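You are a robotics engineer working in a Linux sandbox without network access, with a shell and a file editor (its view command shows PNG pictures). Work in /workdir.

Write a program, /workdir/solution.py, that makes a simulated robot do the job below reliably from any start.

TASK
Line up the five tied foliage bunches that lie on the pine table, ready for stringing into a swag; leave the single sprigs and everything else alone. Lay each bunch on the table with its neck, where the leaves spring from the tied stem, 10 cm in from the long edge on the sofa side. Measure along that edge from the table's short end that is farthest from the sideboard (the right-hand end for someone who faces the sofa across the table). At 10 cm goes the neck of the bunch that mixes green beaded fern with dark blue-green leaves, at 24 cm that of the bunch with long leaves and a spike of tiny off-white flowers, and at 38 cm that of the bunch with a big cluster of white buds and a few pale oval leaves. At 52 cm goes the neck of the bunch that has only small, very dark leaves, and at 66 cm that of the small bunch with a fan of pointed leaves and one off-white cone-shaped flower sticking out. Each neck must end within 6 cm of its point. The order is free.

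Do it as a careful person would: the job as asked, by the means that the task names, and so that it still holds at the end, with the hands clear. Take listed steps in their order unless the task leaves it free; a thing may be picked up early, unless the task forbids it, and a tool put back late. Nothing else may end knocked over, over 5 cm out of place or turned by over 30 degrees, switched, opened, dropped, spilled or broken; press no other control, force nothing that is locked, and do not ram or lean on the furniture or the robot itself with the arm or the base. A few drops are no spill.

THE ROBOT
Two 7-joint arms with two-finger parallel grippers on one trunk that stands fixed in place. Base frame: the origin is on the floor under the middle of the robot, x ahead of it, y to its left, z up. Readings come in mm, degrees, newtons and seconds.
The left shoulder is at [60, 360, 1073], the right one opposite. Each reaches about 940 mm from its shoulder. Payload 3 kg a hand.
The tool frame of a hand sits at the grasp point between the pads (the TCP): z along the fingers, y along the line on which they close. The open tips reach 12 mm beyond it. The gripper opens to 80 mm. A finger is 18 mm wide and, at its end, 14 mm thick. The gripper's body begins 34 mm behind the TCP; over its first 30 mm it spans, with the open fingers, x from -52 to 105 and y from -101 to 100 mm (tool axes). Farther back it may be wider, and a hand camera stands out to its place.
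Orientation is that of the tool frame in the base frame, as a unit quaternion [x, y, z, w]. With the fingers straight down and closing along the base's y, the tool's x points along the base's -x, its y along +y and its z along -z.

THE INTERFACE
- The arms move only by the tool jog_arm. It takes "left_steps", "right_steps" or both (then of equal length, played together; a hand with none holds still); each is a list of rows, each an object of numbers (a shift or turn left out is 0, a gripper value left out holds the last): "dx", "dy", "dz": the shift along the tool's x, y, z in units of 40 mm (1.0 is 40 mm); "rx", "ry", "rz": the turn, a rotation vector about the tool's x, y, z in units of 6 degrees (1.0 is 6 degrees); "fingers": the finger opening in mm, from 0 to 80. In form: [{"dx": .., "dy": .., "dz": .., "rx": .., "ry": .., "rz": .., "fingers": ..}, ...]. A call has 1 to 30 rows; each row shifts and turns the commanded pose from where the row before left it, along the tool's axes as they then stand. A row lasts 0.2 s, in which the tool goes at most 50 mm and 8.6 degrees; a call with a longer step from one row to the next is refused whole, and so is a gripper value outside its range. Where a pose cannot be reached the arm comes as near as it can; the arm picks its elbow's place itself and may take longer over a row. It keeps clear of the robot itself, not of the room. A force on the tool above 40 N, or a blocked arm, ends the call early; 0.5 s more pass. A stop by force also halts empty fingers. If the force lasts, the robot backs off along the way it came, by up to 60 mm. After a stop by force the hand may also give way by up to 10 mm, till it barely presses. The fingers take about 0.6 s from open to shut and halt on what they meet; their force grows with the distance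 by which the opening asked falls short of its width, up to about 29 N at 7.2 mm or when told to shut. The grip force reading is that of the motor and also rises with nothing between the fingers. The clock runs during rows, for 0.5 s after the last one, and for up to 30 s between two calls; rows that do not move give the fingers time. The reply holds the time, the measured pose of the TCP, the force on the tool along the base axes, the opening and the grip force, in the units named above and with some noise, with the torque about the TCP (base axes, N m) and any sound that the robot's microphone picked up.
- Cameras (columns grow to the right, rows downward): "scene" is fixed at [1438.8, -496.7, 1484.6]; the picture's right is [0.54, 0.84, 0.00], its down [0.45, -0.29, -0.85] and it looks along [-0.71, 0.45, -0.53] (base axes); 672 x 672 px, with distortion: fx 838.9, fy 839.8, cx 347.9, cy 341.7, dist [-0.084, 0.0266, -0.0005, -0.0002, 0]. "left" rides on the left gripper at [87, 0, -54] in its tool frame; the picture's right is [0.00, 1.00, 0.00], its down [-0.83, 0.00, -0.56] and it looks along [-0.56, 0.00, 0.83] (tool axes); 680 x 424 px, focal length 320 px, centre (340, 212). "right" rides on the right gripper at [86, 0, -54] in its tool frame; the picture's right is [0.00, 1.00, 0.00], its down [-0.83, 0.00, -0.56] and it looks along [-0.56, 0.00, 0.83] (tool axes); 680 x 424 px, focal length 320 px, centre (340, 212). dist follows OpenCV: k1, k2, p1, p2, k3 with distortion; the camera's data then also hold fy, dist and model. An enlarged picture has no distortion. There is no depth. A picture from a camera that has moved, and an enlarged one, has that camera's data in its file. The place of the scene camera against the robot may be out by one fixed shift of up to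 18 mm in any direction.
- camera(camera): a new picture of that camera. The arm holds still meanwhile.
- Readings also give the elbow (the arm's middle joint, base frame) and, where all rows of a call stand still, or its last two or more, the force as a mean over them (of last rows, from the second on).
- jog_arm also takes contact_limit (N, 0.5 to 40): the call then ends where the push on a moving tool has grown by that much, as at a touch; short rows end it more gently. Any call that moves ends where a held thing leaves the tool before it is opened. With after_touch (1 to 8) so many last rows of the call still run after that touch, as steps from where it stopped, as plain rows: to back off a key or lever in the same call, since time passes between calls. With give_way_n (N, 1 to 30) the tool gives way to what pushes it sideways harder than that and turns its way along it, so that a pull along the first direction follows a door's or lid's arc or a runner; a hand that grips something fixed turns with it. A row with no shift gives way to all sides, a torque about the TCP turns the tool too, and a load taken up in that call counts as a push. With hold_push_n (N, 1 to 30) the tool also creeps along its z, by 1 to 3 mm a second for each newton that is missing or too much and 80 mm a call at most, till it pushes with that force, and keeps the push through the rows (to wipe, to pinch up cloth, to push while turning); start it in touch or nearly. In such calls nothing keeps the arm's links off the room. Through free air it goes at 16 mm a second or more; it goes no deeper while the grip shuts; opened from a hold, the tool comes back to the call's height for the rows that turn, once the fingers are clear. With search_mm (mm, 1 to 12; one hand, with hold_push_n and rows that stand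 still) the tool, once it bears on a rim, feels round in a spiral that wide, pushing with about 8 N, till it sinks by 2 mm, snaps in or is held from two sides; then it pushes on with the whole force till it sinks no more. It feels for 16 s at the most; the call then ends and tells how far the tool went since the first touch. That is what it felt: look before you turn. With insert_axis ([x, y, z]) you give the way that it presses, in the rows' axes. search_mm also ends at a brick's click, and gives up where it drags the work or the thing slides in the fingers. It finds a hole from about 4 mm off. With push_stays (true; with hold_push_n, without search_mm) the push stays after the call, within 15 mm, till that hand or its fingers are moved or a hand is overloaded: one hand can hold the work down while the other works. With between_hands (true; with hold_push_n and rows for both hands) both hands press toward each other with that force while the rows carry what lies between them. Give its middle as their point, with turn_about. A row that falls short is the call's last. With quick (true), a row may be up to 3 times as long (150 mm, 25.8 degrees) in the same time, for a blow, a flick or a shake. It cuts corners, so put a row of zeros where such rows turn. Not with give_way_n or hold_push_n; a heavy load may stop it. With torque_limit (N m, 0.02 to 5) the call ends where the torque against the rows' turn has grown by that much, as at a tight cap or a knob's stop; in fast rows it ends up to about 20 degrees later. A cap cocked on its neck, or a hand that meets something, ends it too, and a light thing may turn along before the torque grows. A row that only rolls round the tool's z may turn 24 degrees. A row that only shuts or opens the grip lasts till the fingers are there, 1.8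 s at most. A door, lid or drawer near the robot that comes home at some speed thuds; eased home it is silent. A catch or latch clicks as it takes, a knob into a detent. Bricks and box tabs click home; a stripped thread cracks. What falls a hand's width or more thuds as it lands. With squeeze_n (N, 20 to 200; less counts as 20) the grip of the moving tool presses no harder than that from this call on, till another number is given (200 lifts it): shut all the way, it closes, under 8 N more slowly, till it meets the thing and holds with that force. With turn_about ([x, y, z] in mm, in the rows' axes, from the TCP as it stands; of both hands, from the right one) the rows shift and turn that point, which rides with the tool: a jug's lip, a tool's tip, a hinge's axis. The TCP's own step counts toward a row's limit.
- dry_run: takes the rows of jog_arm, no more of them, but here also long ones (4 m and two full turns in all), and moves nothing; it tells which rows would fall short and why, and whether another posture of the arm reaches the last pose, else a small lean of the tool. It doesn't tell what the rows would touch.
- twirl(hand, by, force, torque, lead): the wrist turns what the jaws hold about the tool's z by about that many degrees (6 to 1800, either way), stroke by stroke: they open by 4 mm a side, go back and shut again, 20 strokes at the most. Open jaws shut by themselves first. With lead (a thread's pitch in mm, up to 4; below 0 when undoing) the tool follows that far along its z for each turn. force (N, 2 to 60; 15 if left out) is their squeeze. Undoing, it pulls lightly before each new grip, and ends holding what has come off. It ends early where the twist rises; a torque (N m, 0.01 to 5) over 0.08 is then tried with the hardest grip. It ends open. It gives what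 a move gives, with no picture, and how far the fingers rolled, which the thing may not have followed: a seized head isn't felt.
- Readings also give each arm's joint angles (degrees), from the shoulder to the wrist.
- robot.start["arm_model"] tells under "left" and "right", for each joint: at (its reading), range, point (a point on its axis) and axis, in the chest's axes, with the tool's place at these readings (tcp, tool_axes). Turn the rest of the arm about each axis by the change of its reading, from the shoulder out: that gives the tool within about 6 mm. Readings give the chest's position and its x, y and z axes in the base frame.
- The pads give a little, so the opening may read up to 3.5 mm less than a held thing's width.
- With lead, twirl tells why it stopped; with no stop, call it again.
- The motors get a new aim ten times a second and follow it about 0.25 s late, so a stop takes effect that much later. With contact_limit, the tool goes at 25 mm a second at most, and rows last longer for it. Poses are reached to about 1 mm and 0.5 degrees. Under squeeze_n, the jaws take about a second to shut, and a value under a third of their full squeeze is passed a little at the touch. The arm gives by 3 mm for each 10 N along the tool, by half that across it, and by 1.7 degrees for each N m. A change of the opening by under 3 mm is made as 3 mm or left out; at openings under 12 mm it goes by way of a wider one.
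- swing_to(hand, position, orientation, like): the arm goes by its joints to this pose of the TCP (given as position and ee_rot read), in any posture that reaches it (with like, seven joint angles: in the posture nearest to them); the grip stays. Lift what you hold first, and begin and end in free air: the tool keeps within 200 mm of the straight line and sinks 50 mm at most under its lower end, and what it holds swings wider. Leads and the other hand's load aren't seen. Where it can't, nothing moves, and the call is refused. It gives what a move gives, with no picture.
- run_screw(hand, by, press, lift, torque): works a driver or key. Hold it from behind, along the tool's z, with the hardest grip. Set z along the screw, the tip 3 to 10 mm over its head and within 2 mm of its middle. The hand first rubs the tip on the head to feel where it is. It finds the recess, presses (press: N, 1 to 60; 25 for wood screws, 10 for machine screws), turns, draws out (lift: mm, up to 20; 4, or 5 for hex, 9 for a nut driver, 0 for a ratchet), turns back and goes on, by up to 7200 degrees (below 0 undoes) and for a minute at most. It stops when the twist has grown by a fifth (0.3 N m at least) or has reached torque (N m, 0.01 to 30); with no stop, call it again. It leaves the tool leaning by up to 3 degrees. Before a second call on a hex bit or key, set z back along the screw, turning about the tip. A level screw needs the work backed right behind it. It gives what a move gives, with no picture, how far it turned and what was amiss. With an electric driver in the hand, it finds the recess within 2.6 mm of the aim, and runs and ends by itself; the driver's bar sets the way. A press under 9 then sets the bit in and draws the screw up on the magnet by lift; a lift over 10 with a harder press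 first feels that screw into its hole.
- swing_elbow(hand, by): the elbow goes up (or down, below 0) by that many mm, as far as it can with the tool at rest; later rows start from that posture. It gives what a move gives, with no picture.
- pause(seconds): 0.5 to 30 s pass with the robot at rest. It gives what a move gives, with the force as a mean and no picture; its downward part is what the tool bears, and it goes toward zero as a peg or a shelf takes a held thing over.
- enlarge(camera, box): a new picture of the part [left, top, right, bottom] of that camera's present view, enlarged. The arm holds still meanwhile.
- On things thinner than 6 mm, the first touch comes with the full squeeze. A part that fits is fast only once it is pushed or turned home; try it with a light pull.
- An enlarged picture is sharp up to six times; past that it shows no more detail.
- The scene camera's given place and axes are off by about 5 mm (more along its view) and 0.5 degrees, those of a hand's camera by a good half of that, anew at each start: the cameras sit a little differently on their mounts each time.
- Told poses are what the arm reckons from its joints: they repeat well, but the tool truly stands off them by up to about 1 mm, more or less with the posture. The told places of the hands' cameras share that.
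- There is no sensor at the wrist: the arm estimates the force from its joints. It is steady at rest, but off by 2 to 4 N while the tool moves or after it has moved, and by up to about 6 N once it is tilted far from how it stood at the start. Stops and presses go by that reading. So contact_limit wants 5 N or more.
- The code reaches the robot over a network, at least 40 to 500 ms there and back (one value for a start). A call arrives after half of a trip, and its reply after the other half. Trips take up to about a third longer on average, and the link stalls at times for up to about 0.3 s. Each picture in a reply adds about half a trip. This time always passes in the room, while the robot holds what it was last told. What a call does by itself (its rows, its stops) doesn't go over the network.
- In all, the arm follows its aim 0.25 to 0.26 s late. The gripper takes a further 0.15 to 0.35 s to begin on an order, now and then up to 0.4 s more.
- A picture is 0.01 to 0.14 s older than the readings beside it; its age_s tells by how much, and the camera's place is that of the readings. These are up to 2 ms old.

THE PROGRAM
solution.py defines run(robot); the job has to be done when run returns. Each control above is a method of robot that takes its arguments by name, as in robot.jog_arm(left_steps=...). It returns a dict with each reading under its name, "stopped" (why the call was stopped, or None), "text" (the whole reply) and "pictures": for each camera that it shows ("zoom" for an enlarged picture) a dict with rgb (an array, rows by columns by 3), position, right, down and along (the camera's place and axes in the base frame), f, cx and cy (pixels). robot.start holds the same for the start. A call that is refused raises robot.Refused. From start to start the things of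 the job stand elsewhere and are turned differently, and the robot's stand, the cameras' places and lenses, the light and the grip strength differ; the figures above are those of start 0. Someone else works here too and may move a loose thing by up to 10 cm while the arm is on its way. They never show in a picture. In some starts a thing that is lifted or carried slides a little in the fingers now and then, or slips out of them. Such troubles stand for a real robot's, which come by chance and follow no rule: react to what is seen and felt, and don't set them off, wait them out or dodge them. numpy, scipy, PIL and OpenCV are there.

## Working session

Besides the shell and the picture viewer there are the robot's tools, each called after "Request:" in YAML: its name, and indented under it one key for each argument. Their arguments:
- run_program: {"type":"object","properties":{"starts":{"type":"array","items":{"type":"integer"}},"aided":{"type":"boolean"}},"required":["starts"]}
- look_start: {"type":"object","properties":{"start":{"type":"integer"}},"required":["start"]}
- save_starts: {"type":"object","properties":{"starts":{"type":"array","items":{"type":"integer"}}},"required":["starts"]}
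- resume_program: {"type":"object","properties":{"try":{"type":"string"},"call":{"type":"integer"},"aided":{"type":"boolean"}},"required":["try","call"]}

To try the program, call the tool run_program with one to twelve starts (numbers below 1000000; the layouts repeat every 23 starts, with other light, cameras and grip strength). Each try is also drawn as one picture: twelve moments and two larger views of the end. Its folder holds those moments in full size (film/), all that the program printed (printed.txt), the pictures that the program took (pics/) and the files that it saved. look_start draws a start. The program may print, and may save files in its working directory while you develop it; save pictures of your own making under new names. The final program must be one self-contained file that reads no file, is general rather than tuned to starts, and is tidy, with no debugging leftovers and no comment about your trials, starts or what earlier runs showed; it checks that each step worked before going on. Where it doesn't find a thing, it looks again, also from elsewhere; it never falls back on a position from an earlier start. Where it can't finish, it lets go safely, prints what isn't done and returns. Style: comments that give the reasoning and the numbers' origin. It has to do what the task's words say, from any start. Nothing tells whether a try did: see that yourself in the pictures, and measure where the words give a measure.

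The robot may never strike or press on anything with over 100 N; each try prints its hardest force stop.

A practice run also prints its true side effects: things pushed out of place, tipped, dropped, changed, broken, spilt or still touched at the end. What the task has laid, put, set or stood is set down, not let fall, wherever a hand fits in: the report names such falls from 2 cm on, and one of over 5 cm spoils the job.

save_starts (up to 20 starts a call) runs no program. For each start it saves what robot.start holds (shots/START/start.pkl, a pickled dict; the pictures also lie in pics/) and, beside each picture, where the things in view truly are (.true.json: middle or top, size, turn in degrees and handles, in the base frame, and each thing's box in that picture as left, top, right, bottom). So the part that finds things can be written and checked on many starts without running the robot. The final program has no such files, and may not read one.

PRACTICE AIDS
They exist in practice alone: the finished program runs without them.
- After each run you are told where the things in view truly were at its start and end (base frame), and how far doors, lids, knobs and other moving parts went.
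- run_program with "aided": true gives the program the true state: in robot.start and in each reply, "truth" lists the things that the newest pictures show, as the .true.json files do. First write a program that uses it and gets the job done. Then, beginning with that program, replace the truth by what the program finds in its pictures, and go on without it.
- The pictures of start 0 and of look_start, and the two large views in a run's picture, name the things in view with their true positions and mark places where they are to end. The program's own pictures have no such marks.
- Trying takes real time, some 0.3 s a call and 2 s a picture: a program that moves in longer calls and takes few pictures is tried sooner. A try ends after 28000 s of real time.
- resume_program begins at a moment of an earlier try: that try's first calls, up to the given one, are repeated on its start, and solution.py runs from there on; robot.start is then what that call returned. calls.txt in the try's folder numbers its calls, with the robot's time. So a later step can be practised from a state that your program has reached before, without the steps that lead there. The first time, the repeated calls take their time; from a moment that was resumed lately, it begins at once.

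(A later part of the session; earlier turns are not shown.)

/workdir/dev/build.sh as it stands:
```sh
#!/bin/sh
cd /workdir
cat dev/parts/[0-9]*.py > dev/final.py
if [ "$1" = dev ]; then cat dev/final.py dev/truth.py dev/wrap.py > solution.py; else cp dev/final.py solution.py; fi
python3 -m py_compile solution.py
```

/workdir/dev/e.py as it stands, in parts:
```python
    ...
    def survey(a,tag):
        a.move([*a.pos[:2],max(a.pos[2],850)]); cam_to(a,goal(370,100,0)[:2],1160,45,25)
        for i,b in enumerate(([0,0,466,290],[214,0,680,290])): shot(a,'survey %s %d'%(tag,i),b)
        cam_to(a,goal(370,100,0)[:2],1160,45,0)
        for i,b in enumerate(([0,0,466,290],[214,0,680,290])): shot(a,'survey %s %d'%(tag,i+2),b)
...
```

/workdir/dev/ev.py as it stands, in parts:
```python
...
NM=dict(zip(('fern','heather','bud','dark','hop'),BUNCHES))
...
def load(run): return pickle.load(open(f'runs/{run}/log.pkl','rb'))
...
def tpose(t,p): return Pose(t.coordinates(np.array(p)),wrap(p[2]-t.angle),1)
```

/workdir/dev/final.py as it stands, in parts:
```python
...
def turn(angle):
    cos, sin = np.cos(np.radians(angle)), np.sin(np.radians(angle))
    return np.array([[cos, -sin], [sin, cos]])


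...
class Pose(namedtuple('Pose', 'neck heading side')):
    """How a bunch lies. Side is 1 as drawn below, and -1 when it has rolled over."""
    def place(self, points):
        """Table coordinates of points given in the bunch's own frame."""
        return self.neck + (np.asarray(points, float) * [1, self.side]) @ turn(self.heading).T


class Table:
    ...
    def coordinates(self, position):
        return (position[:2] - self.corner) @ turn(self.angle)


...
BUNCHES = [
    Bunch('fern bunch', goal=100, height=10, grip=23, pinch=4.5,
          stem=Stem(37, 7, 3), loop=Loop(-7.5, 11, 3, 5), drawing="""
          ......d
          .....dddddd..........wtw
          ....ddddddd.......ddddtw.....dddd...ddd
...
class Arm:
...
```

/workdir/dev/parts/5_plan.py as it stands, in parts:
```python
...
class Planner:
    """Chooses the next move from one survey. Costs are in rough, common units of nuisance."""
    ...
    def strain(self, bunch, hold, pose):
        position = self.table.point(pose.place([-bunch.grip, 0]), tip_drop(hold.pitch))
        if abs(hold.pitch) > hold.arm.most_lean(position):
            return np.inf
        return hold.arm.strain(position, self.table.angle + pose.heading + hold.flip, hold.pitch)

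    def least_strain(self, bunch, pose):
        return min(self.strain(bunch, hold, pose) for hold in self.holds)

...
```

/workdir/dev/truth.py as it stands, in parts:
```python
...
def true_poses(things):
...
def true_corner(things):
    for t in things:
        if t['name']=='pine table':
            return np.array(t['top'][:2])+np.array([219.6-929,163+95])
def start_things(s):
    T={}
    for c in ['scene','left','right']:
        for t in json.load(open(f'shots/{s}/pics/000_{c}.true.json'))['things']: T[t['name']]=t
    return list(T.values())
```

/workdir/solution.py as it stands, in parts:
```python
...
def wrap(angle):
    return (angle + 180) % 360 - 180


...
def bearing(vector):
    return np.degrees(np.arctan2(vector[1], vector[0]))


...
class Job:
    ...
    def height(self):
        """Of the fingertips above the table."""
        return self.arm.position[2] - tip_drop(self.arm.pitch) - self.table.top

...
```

```bash
cd /workdir && cat dev/parts/1_head.py; sed -n 1,137p dev/parts/2_bunches.py | cut -c1-160
```

```text
"""Line up five tied foliage bunches along the sofa edge of the pine table.

The program finds the table's corner with a hand camera and then repeats one cycle: survey
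the table, recognise each bunch by its outline and colours, and make one move. A move carries
a bunch by its stem to its point, or prepares that: it clears leaves away from a stem, draws
a far bunch into reach, or sets a bunch down between the two arms. Since every cycle starts
from a new survey, a bunch that slipped or was shifted by someone is simply taken again, and
the last survey is the check of the whole job.

Lengths are in mm and angles in degrees. Table coordinates (u, v) start at the corner named in
the task: u runs along the sofa edge and v inward. In a bunch's own frame the neck is the
origin, x points into the leaves and y to their left.
"""
from collections import Counter, namedtuple
from contextlib import suppress
from functools import partial
from itertools import product

import cv2
import numpy as np
from scipy.spatial import cKDTree
from scipy.spatial.transform import Rotation

# The task: necks 100 mm in from the edge, each within 60 mm of its point.
LINE_IN = 100
TOLERANCE = 60
SETTLED = 25        # A neck this near is left alone; that leaves over half for measuring error.
UPRIGHT = 90        # With the leaves pointing inward the five fit side by side, untouched.

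# The gripper, from its description.
TIP_BEYOND = 12     # The fingertips reach this far past the TCP.
FINGER_WIDTH = 18
FINGER_THICKNESS = 14
FINGERTIP_EDGE = (7.5, 0, 10)   # Where the rounded tips end as the hand's camera sees them.
CAMERA_MOUNT = (87, 0, -54)
CAMERA_TILT = 34    # A tool pitched by this much looks straight down.
FINGER_ROW = 280    # Above this row of a hand's picture no finger shows.

OPENING = 24        # Twice the thickest tied stem, yet narrow enough for a crowded one.
SLIDE_IN = 4        # The fingers land this far behind the grip, so as to miss the wire loop.
CLOSE_UP = 42       # Fingertip height for the last look: just over the highest leaves (35).
CARRY = 45          # Clears the other bunches, and a bunch that slips falls under 50 mm.
HOVER = 120
TOUCH_FORCE = 7     # A little over the error of the force reading (5 N).
MAX_MOVES = 40      # Five carries and a few preparations are needed; the rest is for mishaps.

# Colours as (brightness, greenness, blueness) against the pine; see colour_code. They are the
# means measured on the foliage: dark, teal, fern green and white.
LEAF_COLOURS = {'d': (-0.95, 0.42, 0.28), 't': (-0.15, 0.58, 0.27),
                'f': (-0.20, 0.42, 0.08), 'w': (0.00, 0.28, 0.25)}
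COLOUR_SPREAD = (0.30, 0.07, 0.08)
CELL = 5            # One letter of a bunch's drawing.
LEAF_HEIGHT = 13    # The level at which foliage is mapped: its mean height.


class Trouble(Exception):
    """A step did not work out. The next survey shows how things stand."""


# ---------------------------------------------------------------- geometry

def wrap(angle):
    return (angle + 180) % 360 - 180


def turn(angle):
    cos, sin = np.cos(np.radians(angle)), np.sin(np.radians(angle))
    return np.array([[cos, -sin], [sin, cos]])


def bearing(vector):
    return np.degrees(np.arctan2(vector[1], vector[0]))


def grid(low, high, step):
    """Points that fill a rectangle, as rows (y) by columns (x) by 2."""
    return np.dstack(np.meshgrid(*(np.arange(a, b + step / 2, step) for a, b in zip(low, high))))


def patch(low, high, step=4):
    return grid(low, high, step).reshape(-1, 2)


class Crowd:
    """Points on the table that something else should keep away from."""

    def __init__(self, *groups):
        self.tree = cKDTree(np.vstack([[[1e5, 1e5]], *groups]))

    def gaps(self, points):
        return self.tree.query(points)[0]

    def hits(self, points, margin):
        return int(np.isfinite(self.tree.query(points, distance_upper_bound=margin)[0]).sum())


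class Pose(namedtuple('Pose', 'neck heading side')):
    """How a bunch lies. Side is 1 as drawn below, and -1 when it has rolled over."""

    def place(self, points):
        """Table coordinates of points given in the bunch's own frame."""
        return self.neck + (np.asarray(points, float) * [1, self.side]) @ turn(self.heading).T


class Table:
    def __init__(self, corner, angle, top):
        self.corner, self.angle, self.top = corner, angle, top

    def point(self, uv, height=0.0):
        """Base coordinates of table points, at a height above the top."""
        xy = self.corner + np.asarray(uv, float) @ turn(self.angle).T
        return np.concatenate([xy, np.full(xy.shape[:-1] + (1,), self.top + height)], axis=-1)

    def coordinates(self, position):
        return (position[:2] - self.corner) @ turn(self.angle)


# ---------------------------------------------------------------- the five bunches

# Points that are looked up in layers of evidence, and the weight of each.
Pattern = namedtuple('Pattern', 'points layers weights')
# A tied stem: its length behind the neck, its width at the neck, the height of its axis.
Stem = namedtuple('Stem', 'length width height')
# The wire loop on a stem: the place of its middle, and its radius along the stem.
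Loop = namedtuple('Loop', 'x y height radius')


class Bunch:
    """What one bunch looks like, and how it is held.

    All is measured on pictures of the bunch from above. goal: u of its point. height: how high
    its leaves stand on average. grip: how far behind the neck the pads are just clear of the
    wire loop, which would spoil the hold. pinch: how thick the stem is there. drawing: the
    leaves, one letter of LEAF_COLOURS for each CELL, with '=' at the neck.
    """

    def __init__(self, name, goal, height, grip, pinch, stem, loop, drawing):
        self.name, self.goal, self.height = name, np.array([goal, LINE_IN], float), height
        self.grip, self.pinch, self.stem, self.loop = grip, pinch, stem, loop
        self.foliage = self.read_drawing(drawing.split())
        self.leaves = self.foliage.points[self.foliage.layers < len(LEAF_COLOURS)]
        self.body = np.vstack([self.leaves, patch((-stem.length, 0), (0, 0), CELL)])
        # What the two open fingers cover as they land and slide in.
        reach = np.array([FINGER_WIDTH / 2, OPENING / 2 + FINGER_THICKNESS])
        self.finger_room = patch(-reach - [grip + SLIDE_IN, 0], reach - [grip, 0])

    @staticmethod
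    def read_drawing(lines):
        """The leaves, each on the layer of its colour, and a rim of bare table round them."""
        bare, pad = len(LEAF_COLOURS), 3
        kinds = np.full((len(lines) + 2 * pad, max(map(len, lines)) + 2 * pad), bare)
        for row, line in enumerate(lines):
            for col, letter in enumerate(line):
                if letter in LEAF_COLOURS:
                    kinds[row + pad, col + pad] = list(LEAF_COLOURS).index(letter)
        leafy = (kinds < bare).astype(np.uint8)
        rows, cols = np.nonzero(cv2.dilate(leafy, np.ones((5, 5))))
        neck_row = next(row for row, line in enumerate(lines) if line[0] == '=')
        points = np.column_stack([cols - pad, neck_row + pad - rows]) * float(CELL)
        # The rim counts for little, since in a heap a neighbour lies there.
        weights = np.where(leafy[rows, cols], 1.0, 0.3) / leafy.sum()
        return Pattern(points, kinds[rows, cols], weights)

    def goal_pose(self, side=1):
        return Pose(self.goal, UPRIGHT, side)


BUNCHES = [
    Bunch('fern bunch', goal=100, height=10, grip=23, pinch=4.5,
          stem=Stem(37, 7, 3), loop=Loop(-7.5, 11, 3, 5), drawing="""
          ......d
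          .....dddddd..........wtw
          ....ddddddd.......ddddtw.....dddd...ddd
          ...ddddddd...dddddddddddddddddddd..ddd.d
          ...ddddddddddddddddddddddddddddddddddddd
          ..dddddddddddddddddddddddddddddddddddd.d
          .ddddddddddddddddddddddddddddddddddddd
          .ddddddddddddddddddddddddddddddddddddd
          ..dddddddddddddddddddddd.ddddddddd..dd
          ...ddddddddddddddddddfffffffdddddd
          ....ddddddddddddddddfffffffffdddddd
          =dddddddddddddddddfffffffffffffddd
          .ddddddddddddddfffffffffffffffffff
          ....ffdddddfffffffffffffffffffffff
          ....fffdffffffffffffffffffffffffff
          ......wwffffttfffffff...ffffffffff
          .........wwtttfffffffff..ffffffffff
          .................fffffff..fffffffff
          ...................fffff...ffffffff
          ....................fffff..ffffffff
          .....................fffff..fffffff
          ......................ffff..ffffff
          .......................fff...fffff
          ........................ff...fffff
          ..............................fff
          ...............................f
          """),
    Bunch('flower spike bunch', goal=240, height=9, grip=20, pinch=9,
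          stem=Stem(28, 13, 5), loop=Loop(-4.5, 12.5, 4, 3.5), drawing="""
          ...................ttttttt
          .................tttttttttt
          ...............tttttttttt
          ........ftt.ttttttttt...t.ttt
          ...ttttttttttttttt..ttttttttttttt
          =f..ttttttttttttt...tttttttttttttttt
          .fffttttttttttttttt..ttttttttttttttt
          ...fttttttttt.tttttt.tttttttttttt
          ....ffffffttttttttttttttttt
          ....ffffffffttt..ttttttttttt
          ....tfffffffffttt.wttttwwtttttwww
          ....ttfffffffffftwwwwwwwtttttwwwww
          ....ttffttttt.ff.wwwwwwwfttttwwwww
          ....ttttttttt..fffffwwwwwwwwwwwwww
          .....ttttt..tt..fffffwwwwwwwwwww
          ......tttt......wwwfwwwfffwwwwww
          .......ttt......wwwwwwwfffwwwwww
          ....................wwwwwwwwwwww
          .....................wwwwwwwwwww
          ..........................wwww
          """),
    Bunch('white bud bunch', goal=380, height=17, grip=22, pinch=4.5,
          stem=Stem(33.5, 10, 6), loop=Loop(-6, -12.5, 10, 4.5), drawing="""
          ..............w
          .............ww........w
          .............wwww.....ww
          ..........ww.w.ww......ww
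          ........wwwwwwwwwwwwwwwwww
          .......wwwwwddwwwwwwwwwwww
          ......wwwwddddwww.wddwwwww
          ....d.wwwwwwwwwwwwwwwwwwww
          ..wwwwwwwwwwwwwwwwww.w..w........f
          =wwwt.ww..wwwwwwwwwwwww........ff
          .wddtttwwwwwwwwwwwwwwwffff..f.f
          ..ddttttddddwwwwwwwwfffffffff
          ...ftttttddddwwwwwwwffffffff
          .....tttttdddwwwwwwwf
          ......ttttt.fdttwwwwff
          .......ttttttttttwwfffffffffffffff
          .........ttttttttttffffffffffffffff.f
          ........ttttttttttttfffffffffffffffff
          ........ttttttttttttttffffff.ffffffff
          ........ttttttttt.ttttt
          ........tttttttttttttttt
          ........ttt.tttttt.ttttt
          .........t...ttttt..ttttt
          ...............ttt...tttt
          .................t....ttt
          .......................tt
          ........................t
          """),
    Bunch('dark leaf bunch', goal=520, height=19, grip=27, pinch=6,
          stem=Stem(51.5, 10, 3), loop=Loop(-10, -11.5, 3, 4.5), drawing="""
          ............f
          ...........ff
          ...........f
          ..........dddd...dd
          .......ddddddddddddddd
          ..dddddddddddddddddddd.ddd
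          .dddddddddddddddddddddddd
          .ddddddddddddddddddddddddd
          .ddddddddddddddddddddddd.d
          =fdddddddddddddddddddddddddd
          .fddddddddddddddddddddddddddd.d
          ..dddddddddddddddddddddddddddd
          ..ddddddddddddddddddddddddddddd
          ..dddddddddddddddddddddddddd
          ...ddddddddddddddddddddddd
          ......ddddddddddddddddd
          ...........d..dddd
          """),
    Bunch('cone flower bunch', goal=660, height=11, grip=26, pinch=4.5,
          stem=Stem(31.5, 10, 3), loop=Loop(-12, -11.5, 3, 4.5), drawing="""
          .....................wwwww
          ...................wwwwwww
          ..................fwwwwwww
          ............f.....ffwwwww
          ...........f.....fffwwww
          ..........f.....ffffwww
          ........ff...ffff
          .......fff.ffff
          .....tttdddww
          ....ftttddddf
          ....ftttddddffff
          ..ffftttttttt
          =fffttttttttttttt
          ..fftttttttttttttt
          ...tttttttttttt
          ...tttttttttttt
          ..ttttttttttttttt
          ..tttttttttttttttt
          ..tttttttttttttt
          ..ttttttttttttttt
          ..tttttttttttttttt
          ..tttttttttttttttt
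          ...ttttttttttttttt
          ...tttttttttttttttt
          ....ttttttttttt...t
          ......tt..tttttt
          .......t....ttt
          ..............tt
          """),
]
```

```bash
cd /workdir && cat dev/wrap.py dev/ev.py dev/truth.py | cut -c1-220; cat > dev/t13.py <<'EOF'
exec(open('dev/ev.py').read())
class R: pass
for s in (8,11,13,19,22):
    r=R(); r.start=pickle.load(open(f'shots/{s}/start.pkl','rb')); th=start_things(s); t=Table(true_corner(th),-45,720)
    sv=R(); sv.poses={NM[n]:tpose(t,p) for n,p in true_poses(th).items()}; sv.litter=np.empty((0,2))
    arms=[Arm(r,'left'),Arm(r,'right')]
    pl=Planner(t,sv,arms,arms[0],[],set()); D=BUNCHES[3]; p=sv.poses[D]
    print(s,'shoulders',[t.coordinates(a.shoulder).round() for a in arms],'dark',p.neck.round(),round(p.heading))
    mid=p.place(D.leaves.mean(0)); print(' mid',mid.round())
    if s in(11,8):
      for h in (60,90,120,145,170,200,230):
        print(' heading',h)
        for v in range(440,200,-40):
            print('  v%d'%v,' '.join('%4.1f'%min(9,pl.least_strain(D,Pose(np.array([u,v])-turn(h)@D.leaves.mean(0),h,1))) for u in range(400,700,40)))
EOF
python3 dev/t13.py
```

```text
# ---- dev only
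import pickle as _pk
_run=run; MAXCALL=10000
def run(robot):
    log=[('',robot.start)]; T={}; st={'tag':'','n':0}; jf=open('jog.txt','w')
    NM=dict(zip(BUNCHES,('fern','heather','bud','dark','hop')))
    class P:
        start=robot.start; Refused=robot.Refused
        def __getattr__(s,k):
            def f(**a):
                if st['n']>=MAXCALL: raise SystemExit
                r=getattr(robot,k)(**a)
                if 'truth' in r: T.update(true_poses(r['truth']))
                st['n']+=1
                if k in('camera','enlarge'): log.append((st['tag'],r))
                else:
                    sd='left' if ('left_steps' in a or a.get('hand')=='left') else 'right'
                    ax=Rotation.from_quat(r[sd+'_ee_rot']).as_matrix()
                    ex=[l for l in r['text'].split('\n') if not l.startswith(('t:','left_','right_','chest','stops so','left joints','right joints'))]
                    jf.write('%d %s %s %s y%d p%d w%.1f J%s F%s %s\n'%(st['n'],k[:3],sd[0],np.round(r[sd+'_position'],1).tolist(),wrap(bearing(ax[:2,1])-90),np.degrees(np.arctan2(ax[2,0],-ax[2,2])),r[sd+'_grip_width'],np
                return r
            return f
    def err(t,b,p):
        if NM[b] not in T: return ''
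        q=T[NM[b]]; e=(p.neck-t.coordinates(np.array(q)))@turn(q[2]-t.angle); return '(%.1f %.1f %d%s)'%(*e,wrap(p.heading+t.angle-q[2]),'' if p.side>0 else 'M')
    g=globals(); fs=g['fit_stem']; meta=[]
    def fit(t,pic,b,pose):
        s,p=fs(t,pic,b,pose); print('   fit %.2f'%s,err(t,b,pose),err(t,b,p),end=''); meta.append(('fit',len(log)-1,NM[b],dict(pic,rgb=None),vars(t).copy(),tuple(pose),T.get(NM[b]))); return s,p
    g['fit_stem']=fit
    lr=Job.look_round; gr=Job.grasp; ca=Job.calibrate; cy=Job.carry; ft=Job.find_table
    def look(s):
        st['tag']='survey'; n=len(log); lr(s); st['tag']='other'; v=s.survey
        meta.append(('survey',n,len(log),s.arm.camera_shift,vars(s.table).copy(),dict(T)))
        bad=[b for b in BUNCHES if b not in v.poses or (NM[b] in T and (v.poses[b].side<0 or np.linalg.norm(v.poses[b].neck-s.table.coordinates(np.array(T[NM[b]])))>15))]
        if bad: print('   survey',*['%s %s'%(NM[b],err(s.table,b,v.poses[b]) if b in v.poses else 'MISS') for b in bad])
    def grasp(s,b,h):
        try: return gr(s,b,h)
        finally: print(' f%d p%d h%.1f w%.1f'%(h.flip,h.pitch,s.height(),s.arm.opening))
    def cal(s,a):
        t=s.table.top; ca(s,a); print('   cal',a.side,a.camera_shift.round(1),'%.1f %.1f'%(t,s.table.top),s.table.corner.round(),round(s.table.angle,1))
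    Job.look_round=look; Job.grasp=grasp; Job.calibrate=cal
    try: _run(P())
    finally: _pk.dump((log,meta),open('log2.pkl','wb'))
import pickle,sys,time,glob,numpy as np,cv2
sys.path.insert(0,'dev')
from truth import *
exec(''.join(open(f).read() for f in sorted(glob.glob('dev/parts/[0-9]*.py'))))
NM=dict(zip(('fern','heather','bud','dark','hop'),BUNCHES))
def pic(r): return list(r['pictures'].values())[0]
def load(run): return pickle.load(open(f'runs/{run}/log.pkl','rb'))
def ttable(log): return Table(true_corner(log[0][1]['truth']),-45,720)
def tpose(t,p): return Pose(t.coordinates(np.array(p)),wrap(p[2]-t.angle),1)
import numpy as np, json
NAMES={'trailing fern bunch':'fern','white heather bunch':'heather','white bud bunch':'bud','dark eucalyptus bunch':'dark','white hop bunch':'hop'}
# reference: centre, yaw, neck, heading
REF={'hop':((593,-163),127,(591,-153),127-34),'dark':((790,37),132,(784,24),49),'fern':((434,132),135,(431,110),135-66),
     'bud':((575,119),135,(602,106.5),176),'heather':((565,168),135,(545,189),-9)}
def rot2(a):
    a=np.radians(a); return np.array([[np.cos(a),-np.sin(a)],[np.sin(a),np.cos(a)]])
def true_poses(things):
    out={}
    for t in things:
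        n=NAMES.get(t['name'])
        if n and 'yaw' in t:
            c,y,k,h=REF[n]
            p=np.array(t['centre'][:2])+rot2(t['yaw']-y)@(np.array(k)-np.array(c))
            out[n]=(p[0],p[1],(h+t['yaw']-y+180)%360-180)
    return out
def true_corner(things):
    for t in things:
        if t['name']=='pine table':
            return np.array(t['top'][:2])+np.array([219.6-929,163+95])
def start_things(s):
    T={}
    for c in ['scene','left','right']:
        for t in json.load(open(f'shots/{s}/pics/000_{c}.true.json'))['things']: T[t['name']]=t
    return list(T.values())
8 shoulders [array([-252.,   26.]), array([ 257., -483.])] dark [551. 368.] 133
 mid [505. 421.]
 heading 60
  v440  0.0  0.0  0.0  0.0  0.8  1.6  2.0  2.4
  v400  0.0  0.0  0.0  0.0  0.5  0.9  1.2  1.6
  v360  0.0  0.0  0.0  0.0  0.2  0.6  0.6  0.8
  v320  0.0  0.0  0.0  0.0  0.0  0.1  0.5  0.7
  v280  0.0  0.0  0.0  0.0  0.0  0.0  0.0  0.1
  v240  0.0  0.0  0.0  0.0  0.0  0.0  0.0  0.0
 heading 90
  v440  0.0  0.0  0.7  1.3  1.6  1.9  2.3  2.7
  v400  0.0  0.0  0.5  1.2  1.2  1.3  1.5  1.9
  v360  0.0  0.0  0.2  0.5  0.8  1.1  1.4  1.4
  v320  0.0  0.0  0.0  0.0  0.0  0.4  0.8  1.2
  v280  0.0  0.0  0.0  0.0  0.0  0.0  0.0  0.5
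  v240  0.0  0.0  0.0  0.0  0.0  0.0  0.0  0.0
 heading 120
  v440  0.8  1.6  2.0  2.4  2.8  3.2  3.6  4.1
  v400  0.5  1.2  1.7  1.6  2.0  2.4  2.9  3.4
  v360  0.2  0.7  1.0  1.3  1.6  1.7  2.2  2.7
  v320  0.0  0.0  0.2  0.6  0.9  1.4  1.4  2.0
  v280  0.0  0.0  0.0  0.0  0.2  0.6  1.1  1.3
  v240  0.0  0.0  0.0  0.0  0.0  0.0  0.4  0.9
 heading 145
  v440  1.4  2.1  2.9  3.7  4.4  4.8  5.3  5.8
  v400  1.3  1.7  2.5  3.2  3.6  4.1  4.5  5.0
  v360  1.0  1.6  2.0  2.5  2.9  3.3  3.8  4.3
  v320  0.7  1.0  1.3  1.7  2.1  2.6  3.1  3.6
  v280  0.0  0.2  0.6  1.0  1.4  1.9  2.4  2.9
  v240  0.0  0.0  0.0  0.2  0.7  1.1  1.6  2.1
 heading 170
  v440  1.8  2.5  3.3  4.1  4.9  5.7  6.1  6.5
  v400  1.6  2.2  2.9  3.7  4.5  4.9  5.3  5.7
  v360  1.5  1.8  2.6  3.4  3.7  4.1  4.5  4.9
  v320  1.4  1.5  2.3  2.6  2.9  3.3  3.7  4.2
  v280  0.9  1.2  1.5  1.8  2.1  2.5  3.0  3.4
  v240  0.1  0.3  0.6  1.0  1.4  1.8  2.2  2.7
 heading 200
  v440  2.1  2.9  3.6  4.4  5.2  6.0  6.7  7.0
  v400  1.7  2.4  3.2  4.0  4.8  5.5  5.9  6.3
  v360  1.3  2.0  2.8  3.6  4.3  4.7  5.1  5.5
  v320  0.9  1.7  2.5  3.2  3.5  3.9  4.3  4.7
  v280  0.8  1.4  2.1  2.4  2.7  3.1  3.5  4.0
  v240  0.7  1.0  1.3  1.6  2.0  2.4  2.8  3.2
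 heading 230
  v440  2.1  2.8  3.6  4.3  5.1  5.9  6.7  7.4
  v400  1.6  2.4  3.1  3.9  4.7  5.5  6.2  6.6
  v360  1.2  2.0  2.7  3.5  4.3  5.1  5.4  5.8
  v320  0.8  1.6  2.4  3.2  3.9  4.3  4.6  5.1
  v280  0.4  1.2  2.0  2.8  3.1  3.5  3.9  4.3
  v240  0.2  0.9  1.7  2.0  2.3  2.7  3.1  3.5
11 shoulders [array([-252.,   76.]), array([ 257., -433.])] dark [577. 369.] 145
 mid [521. 411.]
 heading 60
  v440  0.0  0.0  0.0  0.0  0.4  0.8  1.1  1.4
  v400  0.0  0.0  0.0  0.0  0.2  0.6  0.6  0.7
  v360  0.0  0.0  0.0  0.0  0.0  0.0  0.3  0.7
  v320  0.0  0.0  0.0  0.0  0.0  0.0  0.0  0.0
  v280  0.0  0.0  0.0  0.0  0.0  0.0  0.0  0.0
  v240  0.0  0.0  0.0  0.0  0.0  0.0  0.0  0.0
 heading 90
  v440  0.0  0.0  0.5  1.1  1.2  1.3  1.4  1.8
  v400  0.0  0.0  0.0  0.3  0.6  0.9  1.3  1.4
  v360  0.0  0.0  0.0  0.0  0.0  0.2  0.6  1.0
  v320  0.0  0.0  0.0  0.0  0.0  0.0  0.0  0.3
  v280  0.0  0.0  0.0  0.0  0.0  0.0  0.0  0.0
  v240  0.0  0.0  0.0  0.0  0.0  0.0  0.0  0.0
 heading 120
  v440  0.4  1.1  1.6  1.6  1.8  2.2  2.7  3.2
  v400  0.1  0.5  0.8  1.2  1.5  1.5  2.0  2.5
  v360  0.0  0.0  0.0  0.4  0.8  1.2  1.4  1.8
  v320  0.0  0.0  0.0  0.0  0.0  0.5  0.9  1.3
  v280  0.0  0.0  0.0  0.0  0.0  0.0  0.2  0.8
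  v240  0.0  0.0  0.0  0.0  0.0  0.0  0.0  0.1
 heading 145
  v440  1.3  1.6  2.4  3.0  3.5  3.9  4.4  4.9
  v400  0.9  1.5  1.9  2.3  2.7  3.2  3.6  4.1
  v360  0.5  0.8  1.1  1.5  2.0  2.4  2.9  3.4
  v320  0.0  0.0  0.4  0.8  1.2  1.7  2.2  2.7
  v280  0.0  0.0  0.0  0.0  0.5  1.0  1.5  2.0
  v240  0.0  0.0  0.0  0.0  0.0  0.3  0.8  1.3
 heading 170
  v440  1.6  2.1  2.9  3.7  4.4  4.7  5.1  5.5
  v400  1.5  1.7  2.5  3.2  3.5  3.9  4.3  4.7
  v360  1.3  1.4  2.1  2.4  2.7  3.1  3.5  4.0
  v320  0.7  1.0  1.3  1.6  2.0  2.4  2.8  3.2
  v280  0.0  0.2  0.5  0.8  1.2  1.6  2.0  2.5
  v240  0.0  0.0  0.0  0.0  0.4  0.8  1.3  1.8
 heading 200
  v440  1.6  2.3  3.1  3.9  4.7  5.3  5.7  6.1
  v400  1.2  2.0  2.8  3.6  4.1  4.5  4.9  5.3
  v360  0.8  1.6  2.4  3.0  3.3  3.7  4.1  4.6
  v320  0.8  1.3  1.9  2.2  2.6  2.9  3.4  3.8
  v280  0.5  0.8  1.1  1.4  1.8  2.2  2.6  3.1
  v240  0.0  0.0  0.3  0.6  1.0  1.4  1.9  2.3
 heading 230
  v440  1.5  2.3  3.0  3.8  4.6  5.4  6.0  6.4
  v400  1.1  1.9  2.7  3.4  4.2  4.9  5.2  5.6
  v360  0.7  1.5  2.3  3.1  3.7  4.1  4.5  4.9
  v320  0.4  1.2  2.0  2.6  2.9  3.3  3.7  4.1
  v280  0.1  0.9  1.5  1.8  2.1  2.5  2.9  3.4
  v240  0.1  0.4  0.7  1.0  1.3  1.7  2.2  2.6
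13 shoulders [array([-252.,   76.]), array([ 257., -433.])] dark [552. 364.] 146
 mid [495. 406.]
19 shoulders [array([-302.,   76.]), array([ 207., -433.])] dark [522. 379.] 143
 mid [467. 423.]
22 shoulders [array([-252.,   26.]), array([ 257., -483.])] dark [494. 395.] 90
 mid [497. 465.]
```

```bash
cd /workdir && wc -l runs/030_start1023/calls.txt && sed -n 1,400p runs/030_start1023/calls.txt | cut -c1-110 | awk 'NR<6 || NR>100' | head -130; ls runs | tail -50 | tr '\n' ' '; grep -l Drag runs/*/printed.txt | while read f; do echo $f $(grep -c ^Drag $f); done
```

```text
327 runs/030_start1023/calls.txt
1 2.4 s jog_arm
2 4.0 s jog_arm
3 4.2 s camera
4 6.3 s jog_arm
5 6.4 s camera
101 168.2 s jog_arm
102 169.2 s jog_arm
103 170.4 s jog_arm
104 171.4 s jog_arm
105 173.8 s jog_arm
106 173.9 s enlarge
107 174.1 s enlarge
108 175.6 s jog_arm
109 175.7 s enlarge
110 175.9 s enlarge
111 181.0 s jog_arm
112 183.8 s jog_arm
113 185.1 s jog_arm
114 185.2 s camera
115 187.0 s jog_arm
116 188.5 s jog_arm
117 193.9 s jog_arm
118 194.7 s jog_arm
119 195.9 s jog_arm
120 197.3 s jog_arm
121 199.1 s jog_arm
122 201.0 s jog_arm
123 204.0 s jog_arm
124 205.1 s jog_arm
125 206.1 s jog_arm
126 207.3 s jog_arm
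127 208.3 s jog_arm
128 210.3 s jog_arm
129 210.4 s enlarge
130 210.6 s enlarge
131 212.2 s jog_arm
132 212.3 s enlarge
133 212.5 s enlarge
134 219.8 s jog_arm
135 223.0 s jog_arm
136 226.1 s jog_arm
137 227.3 s jog_arm
138 232.8 s jog_arm
139 233.6 s jog_arm
140 233.7 s camera
141 234.8 s jog_arm
142 235.9 s jog_arm
143 239.3 s jog_arm
144 239.5 s enlarge
145 239.7 s enlarge
146 241.3 s jog_arm
147 241.4 s enlarge
148 241.6 s enlarge
149 248.5 s jog_arm
150 254.1 s jog_arm
151 256.8 s jog_arm
152 258.1 s jog_arm
153 259.5 s jog_arm
154 263.1 s jog_arm
155 266.8 s jog_arm
156 268.0 s jog_arm
157 269.0 s jog_arm
158 270.2 s jog_arm
159 276.0 s jog_arm
160 278.6 s jog_arm
161 278.7 s enlarge
162 278.9 s enlarge
163 280.4 s jog_arm
164 280.5 s enlarge
165 280.7 s enlarge
166 288.1 s jog_arm
167 293.8 s jog_arm
168 296.8 s jog_arm
169 298.4 s jog_arm
170 299.7 s jog_arm
171 302.9 s jog_arm
172 307.3 s jog_arm
173 308.4 s jog_arm
174 309.5 s jog_arm
175 311.9 s jog_arm
176 317.6 s jog_arm
177 321.0 s jog_arm
178 321.1 s enlarge
179 321.3 s enlarge
180 322.8 s jog_arm
181 322.9 s enlarge
182 323.1 s enlarge
183 330.0 s jog_arm
184 335.6 s jog_arm
185 338.4 s jog_arm
186 340.1 s jog_arm
187 341.3 s jog_arm
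188 344.7 s jog_arm
189 347.3 s jog_arm
190 348.5 s jog_arm
191 349.7 s jog_arm
192 351.3 s jog_arm
193 357.1 s jog_arm
194 359.9 s jog_arm
195 360.1 s enlarge
196 360.2 s enlarge
197 361.9 s jog_arm
198 362.0 s enlarge
199 362.2 s enlarge
200 370.0 s jog_arm
201 375.6 s jog_arm
202 378.4 s jog_arm
203 380.1 s jog_arm
204 381.3 s jog_arm
205 384.7 s jog_arm
206 386.5 s jog_arm
207 387.5 s jog_arm
208 388.7 s jog_arm
209 390.4 s jog_arm
210 396.2 s jog_arm
211 399.0 s jog_arm
212 399.1 s enlarge
213 399.3 s enlarge
214 400.8 s jog_arm
215 400.9 s enlarge
216 401.1 s enlarge
217 408.7 s jog_arm
218 412.9 s jog_arm
219 414.5 s jog_arm
220 418.7 s jog_arm
221 420.6 s jog_arm
222 424.4 s jog_arm
223 427.1 s jog_arm
224 428.1 s jog_arm
225 429.3 s jog_arm
016_start3 016_start8 017_start8 018_start8 019_start0 019_start1 019_start3 020_start27 020_start28 020_start30 020_start33 020_start34 020_start35 021_start34 022_start34 023_start31 023_start34 023_start35 023_start45 024_start119 024_start122 024_start125 024_start128 024_start133 024_start134 025_start231 025_start233 025_start235 025_start245 025_start246 025_start250 025_start251 025_start4606 026_start231 027_start50 027_start51 027_start52 027_start55 028_start60 028_start61 028_start62 029_start55 029_start60 029_start61 030_start1012 030_start1014 030_start1020 030_start1023 030_start1024 030_start1034 runs/013_start3/printed.txt 5
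runs/013_start8/printed.txt 1
runs/014_start8/printed.txt 6
runs/016_start8/printed.txt 6
runs/017_start8/printed.txt 4
runs/018_start8/printed.txt 3
runs/019_start1/printed.txt 1
runs/020_start34/printed.txt 6
runs/020_start35/printed.txt 3
runs/023_start31/printed.txt 3
runs/023_start34/printed.txt 1
runs/023_start45/printed.txt 1
runs/024_start125/printed.txt 1
runs/024_start128/printed.txt 1
runs/024_start134/printed.txt 2
runs/029_start55/printed.txt 1
runs/029_start60/printed.txt 1
runs/029_start61/printed.txt 1
runs/030_start1020/printed.txt 4
runs/030_start1023/printed.txt 9
runs/030_start1034/printed.txt 2
```

```bash
cd /workdir && python3 - <<'EOF'
s=open('dev/wrap.py').read()
s=s.replace("    Job.look_round=look;","""    dg=Job.drag; pend=[]
    def drag(s,b,h,a,e):
        p=s.survey.poses[b]; pend.append((b,p)); mid=p.place(b.leaves.mean(0)); d=e-a; aside=((a-mid)@turn(bearing(d)))[1]
        print('   at',((a-p.neck)@turn(p.heading)).round(),'dir %d L%d aside%d p%d'%(wrap(bearing(d)-p.heading),np.linalg.norm(d),aside,h.pitch),'from',p.neck.round(),round(p.heading),end='')
        try: return dg(s,b,h,a,e)
        finally: print(' h%.1f left%.0f'%(s.height(),np.linalg.norm(s.table.coordinates(s.arm.position)-e)),'STOP' if s.arm.stopped else '')
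    look0=look
    def look(s):
        look0(s)
        while pend:
            b,p=pend.pop(); q=s.survey.poses.get(b)
            if q: m=b.leaves.mean(0); print('   -> shift',((q.place(m)-p.place(m))@turn(p.heading)).round(),'swing',round(wrap(q.heading-p.heading)))
    Job.drag=drag
    Job.look_round=look;""")
open('dev/wrap.py','w').write(s)
EOF
sh dev/build.sh dev
```

```text
(no output)
```

Request:
resume_program:
  try: "030_start1023"
  call: 127
  aided: true

```text
start 1023: the program ran to its end; ended at 468 s after 129 calls; force stops 0; side effects: none; picture: runs/031_start1023/film.png
truly, at the start (base frame, mm): white hop bunch middle [533.0, -194.0, 725.0], turned 135.0 degrees; pine table top [894.0, -130.0, 720.0], turned 135.0 degrees; dark eucalyptus bunch middle [847.0, -6.0, 734.0], turned -177.0 degrees; white bud bunch middle [539.0, 84.0, 729.0], turned 135.0 degrees; trailing fern bunch middle [398.0, 97.0, 724.0], turned 135.0 degrees; white heather bunch middle [530.0, 133.0, 727.0], turned 135.0 degrees; willow leaf spray of the white hop bunch middle [542.0, -136.0, 730.0], turned to -0.0 degrees (shut 0.0, open 30.0); main spray of the white hop bunch middle [547.0, -140.0, 724.0], turned to 0.4 degrees (shut 0.0, open 30.0); white hop spray of the white hop bunch middle [484.0, -118.0, 732.0], turned to -1.0 degrees (shut 0.0, open 30.0); sage leaf spray of the white bud bunch middle [504.0, 116.0, 736.0], turned to 0.4 degrees (shut 0.0, open 30.0); leaf rosette of the white heather bunch middle [543.0, 124.0, 730.0], turned to -0.8 degrees (shut 0.0, open 30.0); white bud spray of the white bud bunch middle [493.0, 67.0, 738.0], turned to -4.8 degrees (shut 0.0, open 30.0); short piece of twine middle [512.0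, -73.0, 721.0]; main spray of the white bud bunch middle [447.0, 100.0, 731.0], turned to 3.7 degrees (shut 0.0, open 30.0); main spray of the trailing fern bunch middle [458.0, 175.0, 724.0], turned to 1.3 degrees (shut 0.0, open 30.0); bead fern spray of the trailing fern bunch middle [439.0, 165.0, 728.0], turned to -0.4 degrees (shut 0.0, open 30.0)
truly, at the end (base frame, mm): white hop bunch middle [723.0, -287.0, 725.0], turned 81.0 degrees; pine table top [894.0, -130.0, 720.0], turned 135.0 degrees; dark eucalyptus bunch middle [635.0, -167.0, 734.0], turned 125.0 degrees; white bud bunch middle [558.0, -64.0, 727.0], turned 8.0 degrees; trailing fern bunch middle [338.0, 139.0, 724.0], turned 120.0 degrees; white heather bunch middle [460.0, 23.0, 727.0], turned -172.0 degrees; white bud spray of the white bud bunch middle [574.0, -18.0, 740.0], turned to -4.6 degrees (shut 0.0, open 30.0); sage leaf spray of the white bud bunch middle [606.0, -56.0, 733.0], turned to -0.6 degrees (shut 0.0, open 30.0); main spray of the white bud bunch middle [627.0, 0.0, 731.0], turned to 1.4 degrees (shut 0.0, open 30.0); short piece of twine middle [512.0, -77.0, 721.0]; leaf rosette of the white heather bunch middle [475.0, 29.0, 730.0], turned to -1.3 degrees (shut 0.0, open 30.0); main spray of the white heather bunch middle [546.0, 67.0, 729.0], turned to -0.3 degrees (shut 0.0, open 30.0); willow leaf spray of the white heather bunch middle [513.0, 90.0, 728.0], turned to -0.2 degrees (shut 0.0, open 30.0); dark eucalyptus spray of the dark eucalyptus bunch middle [673.0, -142.0, 736.0], turned to -2.0 degrees (shut 0.0, open 30.0); main spray of the dark eucalyptus bunch middle [698.0, -121.0, 729.0], turned to -0.0 degrees (shut 0.0, open 30.0); twine offcut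 middle [781.0, -67.0, 721.0]
truly, parts that move: willow leaf spray of the white hop bunch turns from 0 (shut) to 30 (open) degrees: -0 at the start, -2.1 to -0 on the way, -0.3 at the end; main spray of the white hop bunch turns from 0 (shut) to 30 (open) degrees: 0.4 at the start, -1.1 to 0.4 on the way, 0.1 at the end; white hop spray of the white hop bunch turns from 0 (shut) to 30 (open) degrees: -1 at the start, -2.3 to -1 on the way, -1.2 at the end; sage leaf spray of the white bud bunch turns from 0 (shut) to 30 (open) degrees: 0.4 at the start, -0.8 to 1.1 on the way, -0.6 at the end; leaf rosette of the white heather bunch turns from 0 (shut) to 30 (open) degrees: -0.8 at the start, -2.3 to -0.8 on the way, -1.3 at the end; white bud spray of the white bud bunch turns from 0 (shut) to 30 (open) degrees: -4.8 at the start, -4.8 to -3.5 on the way, -4.6 at the end; main spray of the white bud bunch turns from 0 (shut) to 30 (open) degrees: 3.7 at the start, -1.1 to 3.7 on the way, 1.4 at the end; main spray of the trailing fern bunch turns from 0 (shut) to 30 (open) degrees: 1.3 at the start, -7.6 to 1.5 on the way, 1.5 at the end
   cal left [0.2 1.3] 714.1 720.8 [189. 116.] -44.9
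Drag: dark leaf bunch, left arm
   at [162. -27.] dir 171 L95 aside9 p15 from [567. 370.] 144 h7.0 left29 
   -> shift [-66.  -7.] swing 18
   cal right [ 0.3 -4.1] 720.8 720.2 [189. 116.] -44.9
Drag: dark leaf bunch, right arm
   at [-10.  11.] dir 5 L94 aside20 p30 from [635. 349.] 160 h12.6 left1 
   -> shift [ 69. -23.] swing -20
Drag: dark leaf bunch, left arm
   at [ 69. -22.] dir 85 L95 aside0 p30 from [565. 373.] 140 h120.7 left55 
  That did not work: the left arm fell short of its aim
   -> shift [ 2. -2.] swing 0
Drag: dark leaf bunch, left arm
   at [103. -37.] dir 144 L70 aside10 p30 from [565. 375.] 140 h13.6 left0 
   -> shift [-42.  45.] swing -18
Carry: dark leaf bunch, right arm
   fit 0.81 (-1.3 2.5 -1) (-0.6 -1.0 4) f0 p0 h0.8 w5.8
Done: the neck of the fern bunch is 5 mm from its point
Done: the neck of the flower spike bunch is 4 mm from its point
Done: the neck of the white bud bunch is 4 mm from its point
Done: the neck of the dark leaf bunch is 3 mm from its point
Done: the neck of the cone flower bunch is 3 mm from its point
```

```bash
cd /workdir && cat > dev/t14.py <<'EOF'
exec(open('dev/ev.py').read())
class R: pass
for s in range(23):
    r=R(); r.start=pickle.load(open(f'shots/{s}/start.pkl','rb')); th=start_things(s); t=Table(true_corner(th),-45,720)
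    sv=R(); sv.poses={NM[n]:tpose(t,p) for n,p in true_poses(th).items()}; sv.litter=np.empty((0,2))
    arms=[Arm(r,'left'),Arm(r,'right')]
    pl=Planner(t,sv,arms,arms[0],[],set()); D=BUNCHES[3]; p=sv.poses[D]
    if pl.least_strain(D,p)<.5: continue
    g=p.place([-36,0]); o=[]
    for sk in (0,15,30,45,60,75,90):
        best=min(((pl.strain(D,h,Pose(g+turn(p.heading+z)@[D.grip,0],p.heading+z,1)),z,h.arm.side[0],h.flip,h.pitch) for h in pl.holds for z in (sk,-sk)))
        o.append('%.1f(%d%s%d/%d)'%best)
    print(s,p.neck.round(),round(p.heading),'%.1f'%pl.least_strain(D,p),*o)
EOF
python3 dev/t14.py; grep -n "" runs/031_start1023/jog.txt | sed -n 18,60p | cut -c1-200
```

```text
2 [497. 350.] 94 0.6 0.4(0r0/-12) 0.3(-15r0/-12) 0.1(-30l180/30) 0.1(-45l180/24) 0.0(-60r180/30) 0.2(-75r180/30) 0.4(-90l0/-12)
3 [434. 373.] 38 0.6 0.4(0l180/30) 0.5(15l180/30) 0.8(30l180/30) 1.2(45l180/30) 1.4(-60l0/-12) 1.4(-75l180/18) 1.6(-90l180/30)
8 [551. 368.] 133 2.6 2.6(0r180/30) 2.2(-15r180/30) 1.9(-30r180/30) 1.7(-45r180/30) 1.6(-60r180/30) 1.6(-75r180/30) 1.8(-90r180/30)
11 [577. 369.] 145 2.5 2.5(0r180/24) 2.0(-15r180/30) 1.7(-30r180/30) 1.5(-45r180/24) 1.2(-60r180/30) 1.0(-75r180/30) 1.0(-90r180/30)
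12 [485. 276.] 97 0.8 0.7(0r0/-12) 0.6(-15r0/-12) 0.6(-30r0/-12) 0.5(-45r180/18) 0.1(-60r180/24) 0.2(-75r180/30) 0.5(-90r180/30)
13 [552. 364.] 146 2.2 2.2(0r180/24) 1.7(-15r180/30) 1.7(-30r180/18) 1.5(-45r180/18) 1.2(-60r180/24) 0.9(-75r180/30) 0.8(-90r180/30)
19 [522. 379.] 143 2.5 2.5(0r180/30) 2.0(-15r180/30) 1.7(-30r180/30) 1.5(-45r180/30) 1.2(-60r180/30) 1.2(-75r180/30) 1.2(-90r180/30)
20 [448. 338.] 82 0.6 0.6(0l180/30) 0.2(-15l180/30) 0.1(-30l180/30) 0.4(-45l180/18) 0.5(-60l0/-12) 0.5(-75l0/-12) 0.6(-90l0/-12)
22 [494. 395.] 90 1.3 1.2(0l180/30) 0.8(-15l180/30) 0.5(-30l180/30) 0.3(-45l180/30) 0.6(-60l180/24) 1.0(-75l180/18) 1.1(-90l0/-12)
18:29 jog l [815.2, 151.7, 853.6] y164 p0 w0.0 J[4, 62, 20, 56, -19, 65, -173] F[1, 0, 1] 
19:30 jog l [853.5, 141.4, 855.0] y164 p14 w0.0 J[4, 61, 19, 61, -22, 46, -170] F[-1, -1, 2] 
20:31 jog l [853.7, 142.5, 787.4] y164 p14 w0.0 J[5, 69, 18, 57, -23, 42, -170] F[1, 0, 1] 
21:32 jog l [853.3, 143.2, 742.2] y164 p14 w0.0 J[6, 75, 17, 52, -24, 40, -171] F[1, 1, 3] 
22:33 jog l [851.2, 76.2, 741.7] y164 p14 w0.0 J[16, 88, 15, 26, -19, 51, -171] F[0, 0, 1] left hand out of reach, approached as far as the arm can: row 15 (row 15: the arm is stretched; short by 6.0 
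23:34 jog l [852.1, 76.0, 777.4] y164 p14 w0.0 J[14, 78, 14, 41, -19, 48, -169] F[0, -1, 1] 
24:35 jog l [852.1, 76.0, 855.3] y164 p14 w0.0 J[12, 67, 15, 50, -19, 50, -169] F[0, 0, 1] 
25:36 jog l [795.6, 96.2, 855.8] y164 p0 w0.0 J[10, 60, 17, 58, -16, 63, -169] F[2, 1, 0] 
26:37 jog l [645.0, 17.3, 1035.2] y-23 p0 w79.8 J[36, 25, -8, 90, 4, 66, 5] F[0, 0, 0] 
27:38 jog l [584.7, -13.1, 1107.9] y45 p0 w79.8 J[47, 16, -14, 92, 4, 73, 78] F[1, 1, 0] 
28:41 jog l [561.1, -35.2, 1074.8] y44 p25 w79.8 J[39, 19, -9, 93, 28, 77, 66] F[2, 1, 0] 
29:44 jog l [561.9, -34.9, 1076.2] y44 p0 w79.8 J[49, 16, -12, 97, 3, 67, 81] F[0, 0, 1] 
30:45 jog l [376.9, 559.1, 1050.4] y0 p0 w79.8 J[22, -45, -49, 149, -35, 69, -3] F[1, 0, 0] 
31:46 jog l [381.1, 560.0, 1050.7] y0 p0 w79.8 J[22, -44, -49, 148, -35, 68, -3] F[0, 0, 0] 
32:47 jog r [628.5, -210.6, 851.9] y60 p0 w24.2 J[42, 28, -27, 118, 20, 38, -59] F[-2, 0, 0] 
33:48 jog r [627.8, -207.2, 787.0] y59 p0 w24.2 J[38, 36, -22, 117, 25, 32, -61] F[0, -2, 0] 
34:49 jog r [627.6, -208.4, 732.2] y59 p0 w24.2 J[36, 44, -19, 114, 29, 27, -64] F[-2, 0, 2] stopped in row 24 (right hand): the force on the tool changed by as much as was asked; the commanded pose n
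35:50 jog r [627.1, -208.3, 746.8] y60 p0 w24.2 J[36, 42, -20, 115, 28, 28, -64] F[0, 0, -1] 
36:52 jog r [627.5, -208.5, 774.8] y59 p0 w24.2 J[38, 38, -21, 116, 26, 30, -62] F[0, -1, 0] 
37:53 jog r [626.9, -208.4, 852.2] y60 p0 w24.2 J[41, 28, -26, 119, 19, 37, -58] F[-1, -1, -1] 
38:54 jog r [583.5, -11.8, 1105.8] y45 p0 w80.0 J[58, 14, -28, 96, 7, 71, -16] F[-1, -1, -1] 
39:57 jog r [560.8, -34.9, 1074.2] y44 p24 w80.0 J[57, 28, -30, 80, 7, 99, -18] F[0, -1, 1] 
40:60 jog r [560.5, -34.7, 1074.0] y45 p0 w80.0 J[62, 10, -30, 107, 5, 65, -16] F[0, -1, 0] 
41:61 jog r [802.9, -122.9, 855.3] y-162 p0 w0.0 J[20, 59, -5, 59, 5, 63, -182] F[-1, 0, 1] 
42:62 jog r [879.3, -98.9, 854.9] y-162 p30 w0.0 J[21, 63, -5, 62, 8, 25, -184] F[-2, -1, -1] 
43:63 jog r [878.8, -99.3, 787.1] y-162 p30 w0.0 J[20, 72, -4, 56, 6, 22, -183] F[-1, 0, 0] 
44:64 jog r [879.1, -99.6, 747.7] y-162 p30 w0.0 J[19, 79, -3, 49, 6, 22, -183] F[-1, 0, 1] 
45:65 jog r [830.6, -16.0, 747.7] y-162 p30 w0.0 J[30, 74, -8, 59, 7, 17, -174] F[-1, -1, 0] 
46:66 jog r [830.5, -15.9, 777.5] y-162 p30 w0.0 J[30, 69, -8, 63, 6, 18, -174] F[0, 0, -1] 
47:67 jog r [831.1, -15.8, 854.7] y-162 p30 w0.0 J[31, 60, -10, 70, 8, 22, -176] F[-1, 0, -1] 
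48:68 jog r [758.1, -48.1, 853.9] y-162 p0 w0.0 J[29, 55, -7, 67, 6, 59, -176] F[0, 0, 1] 
49:69 jog r [583.9, -13.4, 1108.0] y44 p0 w79.6 J[66, 16, -36, 96, 10, 72, -18] F[1, 0, 0] 
50:72 jog r [560.6, -35.0, 1073.7] y45 p24 w79.6 J[61, 29, -34, 80, 8, 99, -19] F[0, 0, 1] 
51:75 jog r [561.2, -34.6, 1075.5] y45 p0 w79.6 J[66, 10, -36, 107, 6, 65, -16] F[0, 0, -1] 
52:76 jog r [380.8, -560.3, 1048.6] y0 p0 w79.6 J[24, -46, -51, 148, -36, 69, -2] F[0, 0, 0] 
53:77 jog l [720.9, 153.3, 882.5] y-173 p0 w0.0 J[152, -59, -118, 89, -55, 66, -128] F[0, 0, 0] 
54:78 jog l [774.9, 88.5, 854.9] y159 p0 w0.0 J[164, -90, -92, 62, -89, 88, -155] F[0, -1, 1] 
55:79 jog l [815.7, 73.5, 856.5] y159 p12 w0.0 J[164, -93, -90, 62, -98, 76, -155] F[0, 0, 0] left hand out of reach, approached as far as the arm can: row 3 (row 3: joint 1 at its end (1 is at the sh
56:80 jog l [824.6, 71.9, 855.5] y159 p15 w0.0 J[164, -93, -91, 62, -100, 73, -154] F[0, 0, 0] left hand out of reach, approached as far as the arm can: row 1 (row 1: joint 1 at its end (1 is at the s
57:81 swi l [380.6, 559.6, 1049.9] y0 p0 w0.0 J[6, -35, -36, 150, -22, 62, -13] F[1, -2, 1] 
58:82 jog l [580.5, -14.0, 1106.2] y45 p0 w80.0 J[28, 15, 8, 93, -2, 72, 82] F[0, -1, 1] 
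59:85 jog l [561.7, -34.6, 1076.0] y44 p25 w80.0 J[24, 19, 8, 93, 23, 75, 69] F[0, 0, 0] 
60:88 jog l [562.0, -34.8, 1075.6] y45 p0 w80.0 J[33, 16, 5, 97, -2, 68, 84] F[0, -1, 0] 
```

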